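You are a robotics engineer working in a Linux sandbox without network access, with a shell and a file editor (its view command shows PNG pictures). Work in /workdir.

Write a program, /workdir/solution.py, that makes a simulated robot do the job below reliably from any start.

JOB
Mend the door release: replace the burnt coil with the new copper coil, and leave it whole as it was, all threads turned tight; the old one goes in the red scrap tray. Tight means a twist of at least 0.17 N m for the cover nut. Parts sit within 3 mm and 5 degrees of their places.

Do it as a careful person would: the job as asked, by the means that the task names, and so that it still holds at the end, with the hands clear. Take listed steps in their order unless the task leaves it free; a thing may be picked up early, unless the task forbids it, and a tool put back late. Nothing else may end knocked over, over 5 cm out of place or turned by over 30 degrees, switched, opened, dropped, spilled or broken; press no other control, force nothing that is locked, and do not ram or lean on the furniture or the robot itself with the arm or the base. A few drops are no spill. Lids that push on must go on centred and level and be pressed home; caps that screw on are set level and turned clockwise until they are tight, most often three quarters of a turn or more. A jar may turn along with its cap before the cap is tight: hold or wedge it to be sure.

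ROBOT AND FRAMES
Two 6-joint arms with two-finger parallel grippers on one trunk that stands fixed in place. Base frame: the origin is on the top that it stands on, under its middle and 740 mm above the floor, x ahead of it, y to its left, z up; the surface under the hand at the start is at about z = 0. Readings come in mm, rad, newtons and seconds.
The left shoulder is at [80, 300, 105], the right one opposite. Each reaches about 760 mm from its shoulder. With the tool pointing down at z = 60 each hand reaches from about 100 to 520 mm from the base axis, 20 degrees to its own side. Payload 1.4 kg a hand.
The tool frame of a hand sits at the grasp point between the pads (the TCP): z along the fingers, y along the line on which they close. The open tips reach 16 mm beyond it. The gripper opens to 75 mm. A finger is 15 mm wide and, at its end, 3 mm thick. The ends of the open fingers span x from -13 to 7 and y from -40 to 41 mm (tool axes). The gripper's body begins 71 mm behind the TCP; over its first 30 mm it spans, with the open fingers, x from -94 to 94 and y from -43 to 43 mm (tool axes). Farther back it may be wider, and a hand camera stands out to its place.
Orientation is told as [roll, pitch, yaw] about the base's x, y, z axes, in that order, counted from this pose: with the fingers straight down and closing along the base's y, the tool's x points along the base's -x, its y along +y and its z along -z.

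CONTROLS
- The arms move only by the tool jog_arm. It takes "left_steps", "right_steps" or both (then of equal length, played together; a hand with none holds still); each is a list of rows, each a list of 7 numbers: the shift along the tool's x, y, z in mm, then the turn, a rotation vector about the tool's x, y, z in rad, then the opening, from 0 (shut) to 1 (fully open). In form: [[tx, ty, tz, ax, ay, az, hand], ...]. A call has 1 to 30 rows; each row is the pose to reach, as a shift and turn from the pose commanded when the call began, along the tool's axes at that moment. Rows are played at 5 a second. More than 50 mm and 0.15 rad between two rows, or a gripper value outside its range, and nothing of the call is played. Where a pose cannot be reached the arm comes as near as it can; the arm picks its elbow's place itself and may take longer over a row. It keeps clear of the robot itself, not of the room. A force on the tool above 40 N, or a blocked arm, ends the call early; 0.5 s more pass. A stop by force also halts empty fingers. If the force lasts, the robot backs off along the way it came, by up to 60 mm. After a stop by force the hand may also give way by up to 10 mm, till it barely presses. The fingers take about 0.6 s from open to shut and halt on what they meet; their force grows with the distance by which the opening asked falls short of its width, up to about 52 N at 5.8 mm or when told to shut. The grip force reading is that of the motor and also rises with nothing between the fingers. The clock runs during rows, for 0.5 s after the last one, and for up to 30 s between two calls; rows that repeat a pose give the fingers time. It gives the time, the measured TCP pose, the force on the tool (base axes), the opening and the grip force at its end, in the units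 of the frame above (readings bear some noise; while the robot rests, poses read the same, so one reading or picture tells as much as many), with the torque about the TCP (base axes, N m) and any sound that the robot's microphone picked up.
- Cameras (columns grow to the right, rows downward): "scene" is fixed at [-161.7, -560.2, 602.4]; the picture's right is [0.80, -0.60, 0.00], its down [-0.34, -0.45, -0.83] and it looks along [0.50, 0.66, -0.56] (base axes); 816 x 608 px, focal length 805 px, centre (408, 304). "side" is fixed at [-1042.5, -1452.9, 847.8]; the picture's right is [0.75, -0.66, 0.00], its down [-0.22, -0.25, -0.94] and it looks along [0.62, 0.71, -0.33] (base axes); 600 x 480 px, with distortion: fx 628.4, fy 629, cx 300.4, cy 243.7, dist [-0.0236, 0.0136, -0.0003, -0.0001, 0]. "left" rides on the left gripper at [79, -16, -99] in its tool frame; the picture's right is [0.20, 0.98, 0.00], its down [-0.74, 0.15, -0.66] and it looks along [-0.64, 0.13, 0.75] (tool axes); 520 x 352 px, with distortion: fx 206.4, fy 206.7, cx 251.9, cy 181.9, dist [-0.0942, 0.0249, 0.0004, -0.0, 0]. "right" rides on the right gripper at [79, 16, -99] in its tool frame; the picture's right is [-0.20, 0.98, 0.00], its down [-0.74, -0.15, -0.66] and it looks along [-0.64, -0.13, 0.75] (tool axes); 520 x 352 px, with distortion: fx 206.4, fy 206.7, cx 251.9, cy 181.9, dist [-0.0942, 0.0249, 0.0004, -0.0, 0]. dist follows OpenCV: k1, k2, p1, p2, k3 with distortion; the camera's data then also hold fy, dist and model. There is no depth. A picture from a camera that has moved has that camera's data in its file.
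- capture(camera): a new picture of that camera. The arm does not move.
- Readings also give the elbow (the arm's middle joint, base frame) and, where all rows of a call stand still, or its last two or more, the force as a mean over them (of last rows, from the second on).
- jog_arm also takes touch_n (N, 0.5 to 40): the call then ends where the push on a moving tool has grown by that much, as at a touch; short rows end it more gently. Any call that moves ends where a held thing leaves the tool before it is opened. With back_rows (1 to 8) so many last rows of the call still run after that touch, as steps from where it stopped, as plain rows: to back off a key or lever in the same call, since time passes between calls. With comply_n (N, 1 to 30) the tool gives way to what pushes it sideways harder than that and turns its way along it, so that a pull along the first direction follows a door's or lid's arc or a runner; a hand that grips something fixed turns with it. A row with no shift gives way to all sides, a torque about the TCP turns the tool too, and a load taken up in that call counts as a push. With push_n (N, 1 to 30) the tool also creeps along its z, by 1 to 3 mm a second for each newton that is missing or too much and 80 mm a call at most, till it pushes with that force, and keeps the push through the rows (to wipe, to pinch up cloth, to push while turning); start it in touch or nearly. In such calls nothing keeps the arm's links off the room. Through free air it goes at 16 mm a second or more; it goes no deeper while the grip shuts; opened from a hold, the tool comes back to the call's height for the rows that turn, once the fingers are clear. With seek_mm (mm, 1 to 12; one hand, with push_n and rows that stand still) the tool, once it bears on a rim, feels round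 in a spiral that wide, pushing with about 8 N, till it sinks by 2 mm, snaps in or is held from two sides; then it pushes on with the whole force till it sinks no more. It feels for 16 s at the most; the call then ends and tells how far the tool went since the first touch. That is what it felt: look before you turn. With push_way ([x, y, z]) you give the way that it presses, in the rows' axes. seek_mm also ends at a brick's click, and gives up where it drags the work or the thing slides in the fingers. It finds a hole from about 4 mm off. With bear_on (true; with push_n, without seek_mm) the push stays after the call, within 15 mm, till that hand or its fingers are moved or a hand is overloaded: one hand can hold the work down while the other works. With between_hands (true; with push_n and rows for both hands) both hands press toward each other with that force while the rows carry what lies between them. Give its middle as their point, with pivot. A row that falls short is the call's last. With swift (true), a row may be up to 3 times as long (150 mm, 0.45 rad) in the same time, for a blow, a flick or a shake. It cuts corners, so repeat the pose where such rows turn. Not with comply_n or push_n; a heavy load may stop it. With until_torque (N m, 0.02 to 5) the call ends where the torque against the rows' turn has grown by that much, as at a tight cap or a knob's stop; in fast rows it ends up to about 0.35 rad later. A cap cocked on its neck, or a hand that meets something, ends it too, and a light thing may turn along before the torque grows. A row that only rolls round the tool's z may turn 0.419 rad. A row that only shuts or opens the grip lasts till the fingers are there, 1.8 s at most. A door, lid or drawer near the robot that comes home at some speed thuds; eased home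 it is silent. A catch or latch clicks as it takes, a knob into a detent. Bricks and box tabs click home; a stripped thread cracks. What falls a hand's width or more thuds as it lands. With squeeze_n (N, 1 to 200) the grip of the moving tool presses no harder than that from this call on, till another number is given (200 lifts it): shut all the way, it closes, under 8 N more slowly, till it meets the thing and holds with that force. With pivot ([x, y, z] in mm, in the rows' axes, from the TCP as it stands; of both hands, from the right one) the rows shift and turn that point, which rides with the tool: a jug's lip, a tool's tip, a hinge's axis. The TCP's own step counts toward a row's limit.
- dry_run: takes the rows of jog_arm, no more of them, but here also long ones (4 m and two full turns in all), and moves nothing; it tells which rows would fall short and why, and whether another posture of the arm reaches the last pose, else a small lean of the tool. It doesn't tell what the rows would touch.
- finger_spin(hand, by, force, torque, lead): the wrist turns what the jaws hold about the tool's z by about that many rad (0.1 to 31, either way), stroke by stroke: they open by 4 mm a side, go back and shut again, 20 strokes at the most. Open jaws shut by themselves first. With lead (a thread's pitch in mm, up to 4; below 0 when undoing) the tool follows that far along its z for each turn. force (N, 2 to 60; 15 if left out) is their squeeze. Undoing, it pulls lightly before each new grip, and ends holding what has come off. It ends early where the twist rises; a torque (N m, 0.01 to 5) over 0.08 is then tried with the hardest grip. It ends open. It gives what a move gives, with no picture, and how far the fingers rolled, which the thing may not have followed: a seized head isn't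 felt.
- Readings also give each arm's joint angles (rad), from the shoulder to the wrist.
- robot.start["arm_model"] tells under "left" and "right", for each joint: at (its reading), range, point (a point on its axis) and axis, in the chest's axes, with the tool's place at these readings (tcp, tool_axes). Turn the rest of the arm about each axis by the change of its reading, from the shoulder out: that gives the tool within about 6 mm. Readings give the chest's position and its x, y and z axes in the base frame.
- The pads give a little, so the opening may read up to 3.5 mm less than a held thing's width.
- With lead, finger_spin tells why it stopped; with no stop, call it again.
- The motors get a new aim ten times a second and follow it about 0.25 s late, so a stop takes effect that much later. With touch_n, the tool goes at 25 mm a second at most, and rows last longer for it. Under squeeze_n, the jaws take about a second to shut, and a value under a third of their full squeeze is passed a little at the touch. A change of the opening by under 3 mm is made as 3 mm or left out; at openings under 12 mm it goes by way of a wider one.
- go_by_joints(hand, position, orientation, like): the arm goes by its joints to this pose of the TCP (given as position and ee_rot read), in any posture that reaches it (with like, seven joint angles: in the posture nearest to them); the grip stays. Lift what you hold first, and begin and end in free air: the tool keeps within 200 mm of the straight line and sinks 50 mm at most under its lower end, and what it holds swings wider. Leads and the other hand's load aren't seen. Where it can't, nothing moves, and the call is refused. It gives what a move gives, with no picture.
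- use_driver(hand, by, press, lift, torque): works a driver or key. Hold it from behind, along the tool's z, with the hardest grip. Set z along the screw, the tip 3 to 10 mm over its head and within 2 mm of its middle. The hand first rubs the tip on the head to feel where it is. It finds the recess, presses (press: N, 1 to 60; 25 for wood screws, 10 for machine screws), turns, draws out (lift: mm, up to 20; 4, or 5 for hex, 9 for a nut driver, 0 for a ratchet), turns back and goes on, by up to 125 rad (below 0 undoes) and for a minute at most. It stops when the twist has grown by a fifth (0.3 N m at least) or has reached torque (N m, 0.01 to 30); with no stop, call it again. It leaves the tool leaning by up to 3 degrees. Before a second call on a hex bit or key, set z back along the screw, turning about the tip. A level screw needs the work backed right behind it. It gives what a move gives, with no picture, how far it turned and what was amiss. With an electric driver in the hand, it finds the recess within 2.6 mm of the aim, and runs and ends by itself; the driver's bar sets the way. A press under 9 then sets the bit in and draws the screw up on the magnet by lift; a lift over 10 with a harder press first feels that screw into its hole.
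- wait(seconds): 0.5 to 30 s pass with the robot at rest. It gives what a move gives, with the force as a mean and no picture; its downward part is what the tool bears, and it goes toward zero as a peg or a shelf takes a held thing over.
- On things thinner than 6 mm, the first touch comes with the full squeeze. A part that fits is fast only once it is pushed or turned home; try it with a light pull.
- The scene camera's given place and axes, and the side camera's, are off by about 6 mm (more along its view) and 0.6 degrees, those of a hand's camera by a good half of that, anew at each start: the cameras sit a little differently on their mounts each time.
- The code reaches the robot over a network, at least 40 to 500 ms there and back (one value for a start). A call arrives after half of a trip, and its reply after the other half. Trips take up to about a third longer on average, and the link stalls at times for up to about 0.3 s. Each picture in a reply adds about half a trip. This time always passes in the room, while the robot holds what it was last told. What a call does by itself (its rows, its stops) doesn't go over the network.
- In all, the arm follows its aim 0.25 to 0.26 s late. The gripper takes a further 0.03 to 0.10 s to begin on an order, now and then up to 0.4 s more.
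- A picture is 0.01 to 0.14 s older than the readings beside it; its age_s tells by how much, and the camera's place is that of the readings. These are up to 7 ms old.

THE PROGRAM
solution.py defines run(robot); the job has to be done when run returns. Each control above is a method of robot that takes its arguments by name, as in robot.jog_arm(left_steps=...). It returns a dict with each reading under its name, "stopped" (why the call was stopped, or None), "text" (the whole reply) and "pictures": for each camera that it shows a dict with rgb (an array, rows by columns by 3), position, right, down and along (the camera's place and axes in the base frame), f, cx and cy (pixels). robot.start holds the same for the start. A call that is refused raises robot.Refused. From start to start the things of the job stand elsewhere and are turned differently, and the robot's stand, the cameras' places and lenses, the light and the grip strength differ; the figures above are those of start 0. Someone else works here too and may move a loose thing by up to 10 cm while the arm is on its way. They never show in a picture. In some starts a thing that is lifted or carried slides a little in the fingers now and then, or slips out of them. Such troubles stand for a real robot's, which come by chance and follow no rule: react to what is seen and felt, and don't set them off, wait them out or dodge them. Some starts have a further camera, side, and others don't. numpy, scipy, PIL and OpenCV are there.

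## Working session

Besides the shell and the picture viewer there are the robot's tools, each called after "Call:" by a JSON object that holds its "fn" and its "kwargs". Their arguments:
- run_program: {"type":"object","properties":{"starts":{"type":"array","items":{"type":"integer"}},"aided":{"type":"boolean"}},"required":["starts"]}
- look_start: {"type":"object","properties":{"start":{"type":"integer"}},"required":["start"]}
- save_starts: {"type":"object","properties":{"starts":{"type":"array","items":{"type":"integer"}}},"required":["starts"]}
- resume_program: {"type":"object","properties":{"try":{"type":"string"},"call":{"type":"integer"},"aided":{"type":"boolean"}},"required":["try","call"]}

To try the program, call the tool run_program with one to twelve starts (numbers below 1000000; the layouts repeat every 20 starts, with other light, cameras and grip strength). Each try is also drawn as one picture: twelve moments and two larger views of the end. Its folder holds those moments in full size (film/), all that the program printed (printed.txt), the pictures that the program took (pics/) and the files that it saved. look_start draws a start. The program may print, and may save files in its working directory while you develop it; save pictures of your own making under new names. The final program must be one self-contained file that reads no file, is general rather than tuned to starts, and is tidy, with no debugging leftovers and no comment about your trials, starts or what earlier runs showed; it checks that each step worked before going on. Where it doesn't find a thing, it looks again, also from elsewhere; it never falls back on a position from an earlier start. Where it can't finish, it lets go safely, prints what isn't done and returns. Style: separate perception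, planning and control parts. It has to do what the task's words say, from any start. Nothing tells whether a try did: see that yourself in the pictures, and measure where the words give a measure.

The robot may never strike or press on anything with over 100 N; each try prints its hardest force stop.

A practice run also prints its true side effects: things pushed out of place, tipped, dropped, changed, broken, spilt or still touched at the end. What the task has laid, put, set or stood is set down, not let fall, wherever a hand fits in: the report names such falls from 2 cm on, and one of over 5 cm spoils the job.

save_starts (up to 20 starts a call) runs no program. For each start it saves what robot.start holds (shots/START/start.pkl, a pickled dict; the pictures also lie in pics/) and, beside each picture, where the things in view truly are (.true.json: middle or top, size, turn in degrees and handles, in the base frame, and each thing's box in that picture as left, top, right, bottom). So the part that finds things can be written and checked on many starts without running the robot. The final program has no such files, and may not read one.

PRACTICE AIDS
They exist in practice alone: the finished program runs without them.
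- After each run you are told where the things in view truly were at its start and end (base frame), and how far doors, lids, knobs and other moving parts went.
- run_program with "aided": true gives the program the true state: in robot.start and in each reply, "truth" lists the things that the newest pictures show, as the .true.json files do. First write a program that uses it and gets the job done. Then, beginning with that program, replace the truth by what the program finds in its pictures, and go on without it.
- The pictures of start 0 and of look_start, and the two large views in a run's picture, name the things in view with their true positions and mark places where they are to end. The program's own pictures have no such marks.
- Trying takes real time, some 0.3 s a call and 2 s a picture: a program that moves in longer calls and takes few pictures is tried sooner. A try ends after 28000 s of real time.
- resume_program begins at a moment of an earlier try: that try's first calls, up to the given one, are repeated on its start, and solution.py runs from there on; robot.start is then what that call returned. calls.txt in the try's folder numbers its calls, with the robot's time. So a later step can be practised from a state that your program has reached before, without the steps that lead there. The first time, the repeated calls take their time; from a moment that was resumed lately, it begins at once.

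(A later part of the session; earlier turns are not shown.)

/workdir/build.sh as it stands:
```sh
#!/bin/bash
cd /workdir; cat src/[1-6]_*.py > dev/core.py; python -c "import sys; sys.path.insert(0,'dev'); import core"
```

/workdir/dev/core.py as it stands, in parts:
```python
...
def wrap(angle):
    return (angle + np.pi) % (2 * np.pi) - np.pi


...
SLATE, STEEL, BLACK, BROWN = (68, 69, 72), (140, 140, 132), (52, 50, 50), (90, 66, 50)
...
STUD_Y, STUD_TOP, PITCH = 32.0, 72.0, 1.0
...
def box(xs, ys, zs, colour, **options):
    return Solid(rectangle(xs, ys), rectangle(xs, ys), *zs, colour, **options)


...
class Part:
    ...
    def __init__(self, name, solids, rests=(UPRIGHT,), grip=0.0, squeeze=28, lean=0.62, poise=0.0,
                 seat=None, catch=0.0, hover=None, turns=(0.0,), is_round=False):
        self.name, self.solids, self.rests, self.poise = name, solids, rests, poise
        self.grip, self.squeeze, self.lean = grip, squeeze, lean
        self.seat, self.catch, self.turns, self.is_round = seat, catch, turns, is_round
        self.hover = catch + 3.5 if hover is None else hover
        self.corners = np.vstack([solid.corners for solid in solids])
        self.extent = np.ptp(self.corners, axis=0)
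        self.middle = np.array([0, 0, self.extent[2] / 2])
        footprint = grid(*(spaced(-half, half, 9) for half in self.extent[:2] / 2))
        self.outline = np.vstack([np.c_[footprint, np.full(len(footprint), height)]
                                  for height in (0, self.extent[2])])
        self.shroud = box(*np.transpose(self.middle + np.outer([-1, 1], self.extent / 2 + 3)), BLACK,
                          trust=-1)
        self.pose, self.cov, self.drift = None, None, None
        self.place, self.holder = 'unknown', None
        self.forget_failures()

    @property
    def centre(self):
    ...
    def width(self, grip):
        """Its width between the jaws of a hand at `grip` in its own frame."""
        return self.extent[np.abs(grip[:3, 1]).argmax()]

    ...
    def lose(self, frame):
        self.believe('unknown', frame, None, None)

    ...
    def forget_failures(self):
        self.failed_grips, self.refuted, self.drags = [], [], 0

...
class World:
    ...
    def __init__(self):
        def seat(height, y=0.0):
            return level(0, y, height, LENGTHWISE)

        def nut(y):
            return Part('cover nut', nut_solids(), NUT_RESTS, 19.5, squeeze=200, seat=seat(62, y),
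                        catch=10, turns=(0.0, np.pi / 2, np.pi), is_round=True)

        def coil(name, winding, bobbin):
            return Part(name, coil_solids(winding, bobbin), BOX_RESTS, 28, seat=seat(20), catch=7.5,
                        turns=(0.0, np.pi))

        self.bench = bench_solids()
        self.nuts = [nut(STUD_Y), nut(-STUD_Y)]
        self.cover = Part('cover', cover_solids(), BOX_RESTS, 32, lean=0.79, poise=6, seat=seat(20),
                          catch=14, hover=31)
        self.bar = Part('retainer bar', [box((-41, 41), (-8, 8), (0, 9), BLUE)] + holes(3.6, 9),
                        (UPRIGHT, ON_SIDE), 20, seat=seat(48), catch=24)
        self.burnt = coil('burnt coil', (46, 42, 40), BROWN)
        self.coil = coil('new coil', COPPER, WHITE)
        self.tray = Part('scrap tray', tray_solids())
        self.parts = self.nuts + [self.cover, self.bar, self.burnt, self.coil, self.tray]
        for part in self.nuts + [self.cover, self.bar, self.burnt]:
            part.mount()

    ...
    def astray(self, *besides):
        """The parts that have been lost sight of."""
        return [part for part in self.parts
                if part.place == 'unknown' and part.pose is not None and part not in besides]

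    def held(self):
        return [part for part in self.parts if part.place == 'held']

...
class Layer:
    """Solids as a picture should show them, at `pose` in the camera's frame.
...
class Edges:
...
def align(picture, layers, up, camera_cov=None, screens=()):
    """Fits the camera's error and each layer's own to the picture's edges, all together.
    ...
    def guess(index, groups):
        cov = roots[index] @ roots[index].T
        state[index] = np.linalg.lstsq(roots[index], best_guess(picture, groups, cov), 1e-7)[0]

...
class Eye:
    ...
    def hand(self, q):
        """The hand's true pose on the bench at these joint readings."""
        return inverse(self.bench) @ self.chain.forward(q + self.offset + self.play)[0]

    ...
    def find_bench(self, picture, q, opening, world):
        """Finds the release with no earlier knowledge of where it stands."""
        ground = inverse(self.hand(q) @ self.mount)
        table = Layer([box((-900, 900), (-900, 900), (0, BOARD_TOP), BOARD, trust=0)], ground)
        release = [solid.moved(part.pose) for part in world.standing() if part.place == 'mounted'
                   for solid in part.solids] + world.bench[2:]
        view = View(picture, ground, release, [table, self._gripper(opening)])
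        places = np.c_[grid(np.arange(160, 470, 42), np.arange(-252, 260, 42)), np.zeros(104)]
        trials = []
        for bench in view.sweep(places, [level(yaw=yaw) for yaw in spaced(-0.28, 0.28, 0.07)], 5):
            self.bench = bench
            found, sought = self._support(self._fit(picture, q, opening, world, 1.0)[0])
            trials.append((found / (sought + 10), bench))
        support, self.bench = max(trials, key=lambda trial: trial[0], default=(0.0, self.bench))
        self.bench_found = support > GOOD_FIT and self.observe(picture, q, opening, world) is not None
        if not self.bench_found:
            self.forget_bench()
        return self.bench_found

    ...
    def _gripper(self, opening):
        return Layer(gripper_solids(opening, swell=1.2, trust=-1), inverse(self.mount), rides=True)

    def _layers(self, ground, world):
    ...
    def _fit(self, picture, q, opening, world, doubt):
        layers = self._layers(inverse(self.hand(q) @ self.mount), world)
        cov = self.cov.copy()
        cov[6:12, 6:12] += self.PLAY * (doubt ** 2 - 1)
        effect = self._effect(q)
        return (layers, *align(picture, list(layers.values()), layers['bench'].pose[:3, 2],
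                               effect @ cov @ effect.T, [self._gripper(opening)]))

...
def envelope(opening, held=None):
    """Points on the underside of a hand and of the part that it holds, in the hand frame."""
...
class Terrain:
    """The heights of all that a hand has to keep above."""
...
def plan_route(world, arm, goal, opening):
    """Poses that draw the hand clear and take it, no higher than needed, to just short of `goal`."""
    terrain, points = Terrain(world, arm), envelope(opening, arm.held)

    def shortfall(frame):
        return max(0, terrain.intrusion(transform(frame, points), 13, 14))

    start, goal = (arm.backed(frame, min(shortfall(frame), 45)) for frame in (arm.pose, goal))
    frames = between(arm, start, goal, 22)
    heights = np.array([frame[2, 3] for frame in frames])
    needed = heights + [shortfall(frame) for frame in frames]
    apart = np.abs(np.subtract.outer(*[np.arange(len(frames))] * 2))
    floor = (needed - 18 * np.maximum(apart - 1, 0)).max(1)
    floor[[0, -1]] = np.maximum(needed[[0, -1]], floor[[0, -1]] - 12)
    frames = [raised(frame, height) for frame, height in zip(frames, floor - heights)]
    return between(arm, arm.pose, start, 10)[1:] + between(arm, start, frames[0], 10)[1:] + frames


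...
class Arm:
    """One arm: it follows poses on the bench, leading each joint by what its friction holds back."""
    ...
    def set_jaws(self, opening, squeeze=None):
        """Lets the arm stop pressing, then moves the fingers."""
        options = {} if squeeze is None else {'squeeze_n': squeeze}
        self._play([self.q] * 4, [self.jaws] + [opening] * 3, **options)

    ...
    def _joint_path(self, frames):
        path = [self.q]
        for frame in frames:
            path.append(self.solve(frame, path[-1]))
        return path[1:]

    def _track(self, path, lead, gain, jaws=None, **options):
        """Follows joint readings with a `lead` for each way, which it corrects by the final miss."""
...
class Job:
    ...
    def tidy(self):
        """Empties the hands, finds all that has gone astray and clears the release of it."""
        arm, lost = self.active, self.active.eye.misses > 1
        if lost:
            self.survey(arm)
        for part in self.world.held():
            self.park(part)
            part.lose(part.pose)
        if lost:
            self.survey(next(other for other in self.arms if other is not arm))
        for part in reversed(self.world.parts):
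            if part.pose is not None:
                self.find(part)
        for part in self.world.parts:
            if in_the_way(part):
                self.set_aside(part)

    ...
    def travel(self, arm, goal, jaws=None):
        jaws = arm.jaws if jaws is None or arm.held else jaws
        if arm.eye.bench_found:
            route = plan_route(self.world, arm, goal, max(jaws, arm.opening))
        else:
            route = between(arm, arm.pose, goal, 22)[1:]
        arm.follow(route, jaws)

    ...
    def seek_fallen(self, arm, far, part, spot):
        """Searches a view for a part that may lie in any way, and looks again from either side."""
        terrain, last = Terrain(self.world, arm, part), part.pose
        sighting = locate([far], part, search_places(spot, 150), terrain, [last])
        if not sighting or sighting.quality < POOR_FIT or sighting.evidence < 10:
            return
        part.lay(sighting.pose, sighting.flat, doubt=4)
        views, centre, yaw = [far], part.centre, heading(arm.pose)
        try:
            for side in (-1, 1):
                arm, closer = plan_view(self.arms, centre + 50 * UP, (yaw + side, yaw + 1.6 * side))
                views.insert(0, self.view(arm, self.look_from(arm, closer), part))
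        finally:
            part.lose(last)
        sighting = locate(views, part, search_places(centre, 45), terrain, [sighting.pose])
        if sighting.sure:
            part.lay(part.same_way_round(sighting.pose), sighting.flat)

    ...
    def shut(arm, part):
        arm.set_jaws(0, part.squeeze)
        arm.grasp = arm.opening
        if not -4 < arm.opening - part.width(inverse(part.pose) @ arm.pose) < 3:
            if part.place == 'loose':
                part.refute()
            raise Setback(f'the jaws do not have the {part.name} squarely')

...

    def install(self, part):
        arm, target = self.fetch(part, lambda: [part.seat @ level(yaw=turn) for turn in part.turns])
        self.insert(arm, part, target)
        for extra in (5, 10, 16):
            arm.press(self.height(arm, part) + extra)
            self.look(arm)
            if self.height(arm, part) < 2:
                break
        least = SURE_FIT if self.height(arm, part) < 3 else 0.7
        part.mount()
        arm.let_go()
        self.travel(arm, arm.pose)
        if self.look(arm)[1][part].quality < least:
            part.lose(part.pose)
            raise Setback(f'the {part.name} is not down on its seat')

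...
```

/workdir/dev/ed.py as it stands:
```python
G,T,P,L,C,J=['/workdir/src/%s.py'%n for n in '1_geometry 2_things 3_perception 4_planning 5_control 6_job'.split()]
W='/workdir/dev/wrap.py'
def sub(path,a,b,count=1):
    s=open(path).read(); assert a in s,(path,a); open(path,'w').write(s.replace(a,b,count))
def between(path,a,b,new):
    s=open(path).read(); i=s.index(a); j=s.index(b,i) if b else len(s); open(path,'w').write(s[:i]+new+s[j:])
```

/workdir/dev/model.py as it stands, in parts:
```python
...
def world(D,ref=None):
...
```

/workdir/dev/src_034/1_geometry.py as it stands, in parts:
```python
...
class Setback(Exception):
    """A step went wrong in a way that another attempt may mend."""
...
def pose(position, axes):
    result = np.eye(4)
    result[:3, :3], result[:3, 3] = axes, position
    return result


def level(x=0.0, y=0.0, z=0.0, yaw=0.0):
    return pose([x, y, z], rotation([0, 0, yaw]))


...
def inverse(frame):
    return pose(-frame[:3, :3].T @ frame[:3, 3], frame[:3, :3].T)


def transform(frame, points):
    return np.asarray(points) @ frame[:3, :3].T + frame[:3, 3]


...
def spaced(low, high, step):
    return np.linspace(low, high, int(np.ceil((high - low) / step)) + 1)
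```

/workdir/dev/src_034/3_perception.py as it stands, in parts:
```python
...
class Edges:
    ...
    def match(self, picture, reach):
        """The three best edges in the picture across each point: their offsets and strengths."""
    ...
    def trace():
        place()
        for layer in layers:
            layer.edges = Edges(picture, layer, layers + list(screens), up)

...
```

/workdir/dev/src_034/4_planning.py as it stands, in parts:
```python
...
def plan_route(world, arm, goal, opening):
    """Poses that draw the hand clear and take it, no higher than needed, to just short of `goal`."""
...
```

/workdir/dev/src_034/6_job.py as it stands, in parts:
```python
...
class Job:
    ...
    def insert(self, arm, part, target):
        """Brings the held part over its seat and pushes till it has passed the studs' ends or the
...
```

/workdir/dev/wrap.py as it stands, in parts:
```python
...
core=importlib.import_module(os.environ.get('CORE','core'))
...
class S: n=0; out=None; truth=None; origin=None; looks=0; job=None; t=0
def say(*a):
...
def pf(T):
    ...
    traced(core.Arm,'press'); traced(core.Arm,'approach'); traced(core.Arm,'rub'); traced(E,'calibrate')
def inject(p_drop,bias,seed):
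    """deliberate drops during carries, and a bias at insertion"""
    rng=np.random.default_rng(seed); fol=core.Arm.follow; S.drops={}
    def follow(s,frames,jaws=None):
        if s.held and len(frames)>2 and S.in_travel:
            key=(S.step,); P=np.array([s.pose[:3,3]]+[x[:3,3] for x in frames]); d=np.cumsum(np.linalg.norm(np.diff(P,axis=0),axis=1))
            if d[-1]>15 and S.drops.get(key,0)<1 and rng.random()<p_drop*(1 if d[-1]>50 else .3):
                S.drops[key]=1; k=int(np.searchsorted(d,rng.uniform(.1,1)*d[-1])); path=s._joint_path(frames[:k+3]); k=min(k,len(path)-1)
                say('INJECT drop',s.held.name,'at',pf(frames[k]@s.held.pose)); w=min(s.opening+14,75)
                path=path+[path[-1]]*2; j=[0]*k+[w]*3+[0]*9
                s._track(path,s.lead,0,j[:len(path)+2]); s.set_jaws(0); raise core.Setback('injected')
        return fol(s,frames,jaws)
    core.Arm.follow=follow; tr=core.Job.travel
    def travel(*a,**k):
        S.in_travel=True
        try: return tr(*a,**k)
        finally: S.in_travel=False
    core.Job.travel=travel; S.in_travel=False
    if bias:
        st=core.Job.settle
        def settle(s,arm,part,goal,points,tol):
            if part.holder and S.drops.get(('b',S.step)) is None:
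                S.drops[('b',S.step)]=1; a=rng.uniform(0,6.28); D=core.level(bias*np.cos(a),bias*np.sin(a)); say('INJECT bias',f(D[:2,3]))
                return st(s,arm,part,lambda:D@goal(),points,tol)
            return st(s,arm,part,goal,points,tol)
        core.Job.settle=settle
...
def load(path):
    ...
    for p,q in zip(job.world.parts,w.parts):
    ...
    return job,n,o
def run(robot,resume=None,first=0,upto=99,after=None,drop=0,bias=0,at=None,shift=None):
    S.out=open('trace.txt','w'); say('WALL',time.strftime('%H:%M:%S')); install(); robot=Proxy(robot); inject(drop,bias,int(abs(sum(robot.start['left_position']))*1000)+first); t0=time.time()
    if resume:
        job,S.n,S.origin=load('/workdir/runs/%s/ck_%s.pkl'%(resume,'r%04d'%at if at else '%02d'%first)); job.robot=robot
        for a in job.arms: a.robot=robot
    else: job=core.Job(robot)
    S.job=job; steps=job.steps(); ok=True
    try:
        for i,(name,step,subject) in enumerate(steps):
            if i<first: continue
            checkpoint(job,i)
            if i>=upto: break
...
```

```bash
cd /workdir && cat > dev/t70.py <<'EOF'
import sys; sys.path.insert(0,'/workdir/dev')
import wrap; from wrap import *
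job,n,o=load('runs/036_start227/ck_09.pkl'); w=job.world; arm=job.arms[0]; p=w.coil
print(p.place,pf(p.pose),np.sqrt(np.diag(p.cov)))
goal=p.pose@core.level(z=28)
for op in (46.9,75):
    r=core.plan_route(w,arm,goal,op); print(op,[pf(x) for x in r[-3:]])
print(arm.opening,arm.jaws)
EOF
python3 dev/t70.py; grep -n "spot  left  coil" -A3 runs/036_start227/trace.txt | head -8 | cut -c1-200; grep -E "^\[(3|5|7)\] look" runs/036_start227/trace.txt | cut -c1-250
```

```text
loose (-20.2 275.9 8.0)(0.0 0.0 42.8) [2.23 2.19 0.   0.   0.   0.07]
46.9 ['(-16.7 294.5 90.1)(0.1 0.1 34.1)', '(-18.5 285.2 81.8)(0.1 0.0 38.4)', '(-20.2 275.9 65.2)(0.0 0.0 42.8)']
75 ['(-16.7 294.5 71.1)(0.1 0.1 34.1)', '(-18.5 285.2 65.2)(0.1 0.0 38.4)', '(-20.2 275.9 38.0)(0.0 0.0 42.8)']
75.0 75
18:[3] > spot  left  coil  inf
19-[3] > locate_upright  coil 
20-[3] < locate_upright ev40 q0.79 (-20.7 271.1 8.0)up(0.00 0.00 1.00)
21-[3] > travel  left (-13.0 22.2 125.0)(0.0 0.0 -111.2) 75.00
--
515:[242] > spot  left  coil  150.00
516-[242] > locate_upright  coil 
517-[242] < locate_upright ev58 q0.54 (-9.0 263.6 8.0)up(0.00 0.00 1.00)
[3] look (-14.9 77.9 163.9)(1.2 -0.9 -0.3) jump (-4.0 -7.2 -1.6) bench:0.88/251 nutA:0.88/34 nutB:0.89/34 cover:0.82/78 0.2s
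[5] look (-7.7 22.8 120.7)(-1.1 1.1 -111.1) jump (5.5 0.4 -1.5) bench:0.80/155 nutA:0.82/35 nutB:0.79/26 cover:0.84/58 0.2s
[7] look (-16.1 19.8 123.2)(0.1 0.3 -6.9) jump (-3.6 -2.9 0.2) bench:0.93/195 nutA:0.89/35 nutB:0.87/28 cover:0.86/69 coil:0.84/76err(0.7 1.8 -0.4) 0.2s
```

```bash
cd /workdir && cat > dev/t71.py <<'EOF'
import re,glob,numpy as np,collections
D=collections.defaultdict(list)
for r in sorted(glob.glob('runs/02[4-9]_*')+glob.glob('runs/03*')):
    try: L=open(r+'/trace.txt').read().split('\n')
    except: continue
    cur=None
    for l in L:
        m=re.match(r'\[(\d+)\] > pick  (\w+) (\w+) \((.*?)\)\((.*?)\) ([\d.]+)',l)
        if m: cur=(m.group(2),float(m.group(6)),m.group(5))
        m=re.match(r"\[(\d+)\]\s+jog_arm \w+ 4 \{'squeeze_n': (\d+)\} t \S+ w ([\d.]+)",l)
        if m and cur:
            D[(cur[0].rstrip('AB'),round(cur[1]))].append((float(m.group(3)),r[5:],m.group(1))); cur=None
for k in sorted(D):
    v=np.array([x[0] for x in D[k]]); med=np.median(v)
    print(k,len(v),'pct',np.percentile(v,[5,50,95]).round(1),'odd',[(x) for x in D[k] if abs(x[0]-med)>0.9][:7])
EOF
python3 dev/t71.py | cut -c1-330
```

```text
('bar', 26) 4 pct [15.1 15.2 15.3] odd []
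('bar', 30) 2 pct [8.7 8.8 8.8] odd []
('bar', 37) 135 pct [15.  15.1 15.3] odd [(25.3, '025_start46', '209'), (25.3, '026_start54', '220'), (25.3, '026_start56', '233'), (25.3, '026_start56', '243')]
('burnt', 47) 109 pct [25.5 25.7 26.3] odd [(27.8, '025_start44', '233'), (27.7, '025_start53', '246'), (27.7, '025_start53', '292'), (31.3, '029_start134', '265')]
('burnt', 48) 4 pct [27.6 27.8 27.9] odd []
('burnt', 57) 5 pct [35.6 35.6 35.7] odd []
('coil', 46) 1 pct [35.7 35.7 35.7] odd []
('coil', 47) 79 pct [25.5 25.7 25.8] odd []
('coil', 48) 5 pct [27.6 27.7 27.8] odd []
('coil', 57) 26 pct [35.6 35.7 35.9] odd []
('cover', 63) 3 pct [ 0.   0.  48.7] odd [(54.1, '031_start147', '212')]
('cover', 64) 3 pct [53.8 53.8 53.8] odd []
('cover', 75) 162 pct [53.6 53.8 54. ] odd []
('nut', 34) 3 pct [21.4 22.1 22.5] odd []
('nut', 45) 176 pct [21.3 22.  22.2] odd [(20.8, '025_start52', '331'), (20.8, '025_start52', '376'), (20.4, '025_start52', '434'), (20.4, '025_start52', '530'), (23.0, '026_start72', '500'), (15.0, '032_start185', '787'), (24.9, '032_start196', '425')]
```

```bash
cd /workdir && grep -n "def spaced" -A5 src/1_geometry.py && PYTHONPATH=dev python3 - <<'EOF'
from ed import *
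# A: plan for all openings
sub(L,'''    """Poses that draw the hand clear and take it, no higher than needed, to just short of `goal`."""
    terrain, points = Terrain(world, arm), envelope(opening, arm.held)
''','''    """Poses that draw the hand clear and take it, no higher than needed, to just short of `goal`.

    They leave room for the jaws at all widths from their present one to `opening`.
    """
    terrain = Terrain(world, arm)
    points = np.vstack([envelope(width, arm.held) for width in spaced(arm.opening, opening, 30)])
''')
sub(J,"route = plan_route(self.world, arm, goal, max(jaws, arm.opening))","route = plan_route(self.world, arm, goal, arm.opening if arm.held else jaws)")
# E: width check
sub(J,"part.width(inverse(part.pose) @ arm.pose) < 3:","part.width(inverse(part.pose) @ arm.pose) < 1.3:")
# C: blind spots
sub(T,'''    def held(self):
        return [part''','''    def blind_spots(self):
        """Screens over what a part that has gone astray may have come down on."""
        spans = [transform(part.pose, part.corners).T for part in self.astray(self.tray)]
        return [box((xs.min() - 6, xs.max() + 6), (ys.min() - 6, ys.max() + 6),
                    (0, min(zs.max(), STUD_TOP)), BLACK, trust=-1) for xs, ys, zs in spans]

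    def held(self):
        return [part''')
sub(P,'''        layers = self._layers(inverse(self.hand(q) @ self.mount), world)
        cov = self.cov.copy()''','''        ground = inverse(self.hand(q) @ self.mount)
        layers = self._layers(ground, world)
        screens = [self._gripper(opening), Layer(world.blind_spots(), ground)]
        cov = self.cov.copy()''')
sub(P,'''        return (layers, *align(picture, list(layers.values()), layers['bench'].pose[:3, 2],
                               effect @ cov @ effect.T, [self._gripper(opening)]))''','''        return (layers, *align(picture, list(layers.values()), ground[:3, 2], effect @ cov @ effect.T,
                               screens))''')
sub(J,'''terrain, [last])''','''terrain, [last, part.seat])''')
# D: refit the part beneath
sub(T,'''        self.place, self.holder = 'unknown', None
        self.forget_failures()
''','''        self.place, self.holder = 'unknown', None
        self.beneath, self.misfits = None, 0
        self.forget_failures()
''')
sub(T,'''        self.parts = self.nuts +''','''        self.cover.beneath, self.bar.beneath = self.bar, self.coil
        self.parts = self.nuts +''')
sub(J,'''    def install(self, part):
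''','''    def install(self, part):
        """Fits a part. If it keeps failing to seat, the one beneath it is first fitted afresh."""
        if part.beneath and part.misfits > 1:
            part.misfits = 0
            part.beneath.lose(part.beneath.pose)
            self.tidy()
        if part.beneath and part.beneath.place != 'mounted':
            self.install(part.beneath)
''')
sub(J,'''            part.lose(part.pose)
            raise Setback(f'the {part.name} is not down on its seat')''','''            part.lose(part.pose)
            part.misfits += 1
            raise Setback(f'the {part.name} is not down on its seat')''')
EOF
./build.sh; awk 'length>104' dev/core.py; python3 dev/t70.py
```

```text
121:def spaced(low, high, step):
122-    return np.linspace(low, high, int(np.ceil((high - low) / step)) + 1)
123-
124-
loose (-20.2 275.9 8.0)(0.0 0.0 42.8) [2.23 2.19 0.   0.   0.   0.07]
46.9 ['(-16.7 294.5 71.1)(0.1 0.1 34.1)', '(-18.5 285.2 65.2)(0.1 0.0 38.4)', '(-20.2 275.9 38.0)(0.0 0.0 42.8)']
75 ['(-16.7 294.5 71.1)(0.1 0.1 34.1)', '(-18.5 285.2 65.2)(0.1 0.0 38.4)', '(-20.2 275.9 38.0)(0.0 0.0 42.8)']
75.0 75
```

```bash
cd /workdir && PYTHONPATH=dev python3 - <<'EOF'
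from ed import *
sub(L,'''    terrain = Terrain(world, arm)
    points = np.vstack([envelope(width, arm.held) for width in spaced(arm.opening, opening, 30)])
''','''    terrain, widths = Terrain(world, arm), spaced(*sorted((arm.opening, opening)), 30)
    points = np.vstack([envelope(width, arm.held) for width in widths])
''')
sub(W,'''def inject(p_drop,bias,seed):''','''def inject_near(p,seed,skip=()):
    """deliberate drops while the part is over the release, at a random moment"""
    rng=np.random.default_rng(seed); fol=core.Arm.follow; done={}
    def follow(s,frames,jaws=None):
        if s.held and len(frames)>1 and S.step not in skip:
            if S.step not in done: done[S.step]=rng.random()>=p
            C=np.array([core.transform(x@s.held.pose,s.held.middle) for x in frames]); seat=s.held.seat[:3,3]
            near=np.flatnonzero(np.linalg.norm(C[:,:2]-seat[:2],axis=1)<12)
            if not done[S.step] and len(near):
                done[S.step]=True; k=int(rng.choice(near)); path=s._joint_path(frames[:k+1])
                say('INJECT drop',s.held.name,'at',pf(frames[k]@s.held.pose)); w=min(s.opening+6,75)
                path=path+[path[-1]]*2; j=[0]*k+[w]*3+[0]*9
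                s._track(path,s.lead,0,j[:len(path)+2]); s.set_jaws(0); raise core.Setback('injected')
        return fol(s,frames,jaws)
    core.Arm.follow=follow
def inject(p_drop,bias,seed):''')
sub(W,'''at=None,shift=None):''','''at=None,shift=None,near=0):''')
sub(W,'''+first); t0=time.time()
''','''+first); t0=time.time()
    if near: inject_near(near,int(abs(sum(robot.start['right_position']))*1000)+first)
''')
EOF
./build.sh; awk 'length>104' dev/core.py; python3 dev/t70.py; cat > solution.py <<'EOF'
import sys; sys.path.insert(0,'/workdir/dev')
import wrap
def run(robot):
    wrap.run(robot,near=0.45)
EOF
cp solution.py dev/solution_near.py
```

```text
loose (-20.2 275.9 8.0)(0.0 0.0 42.8) [2.23 2.19 0.   0.   0.   0.07]
46.9 ['(-16.7 294.5 90.1)(0.1 0.1 34.1)', '(-18.5 285.2 81.8)(0.1 0.0 38.4)', '(-20.2 275.9 65.2)(0.0 0.0 42.8)']
75 ['(-16.7 294.5 71.1)(0.1 0.1 34.1)', '(-18.5 285.2 65.2)(0.1 0.0 38.4)', '(-20.2 275.9 38.0)(0.0 0.0 42.8)']
75.0 75
```

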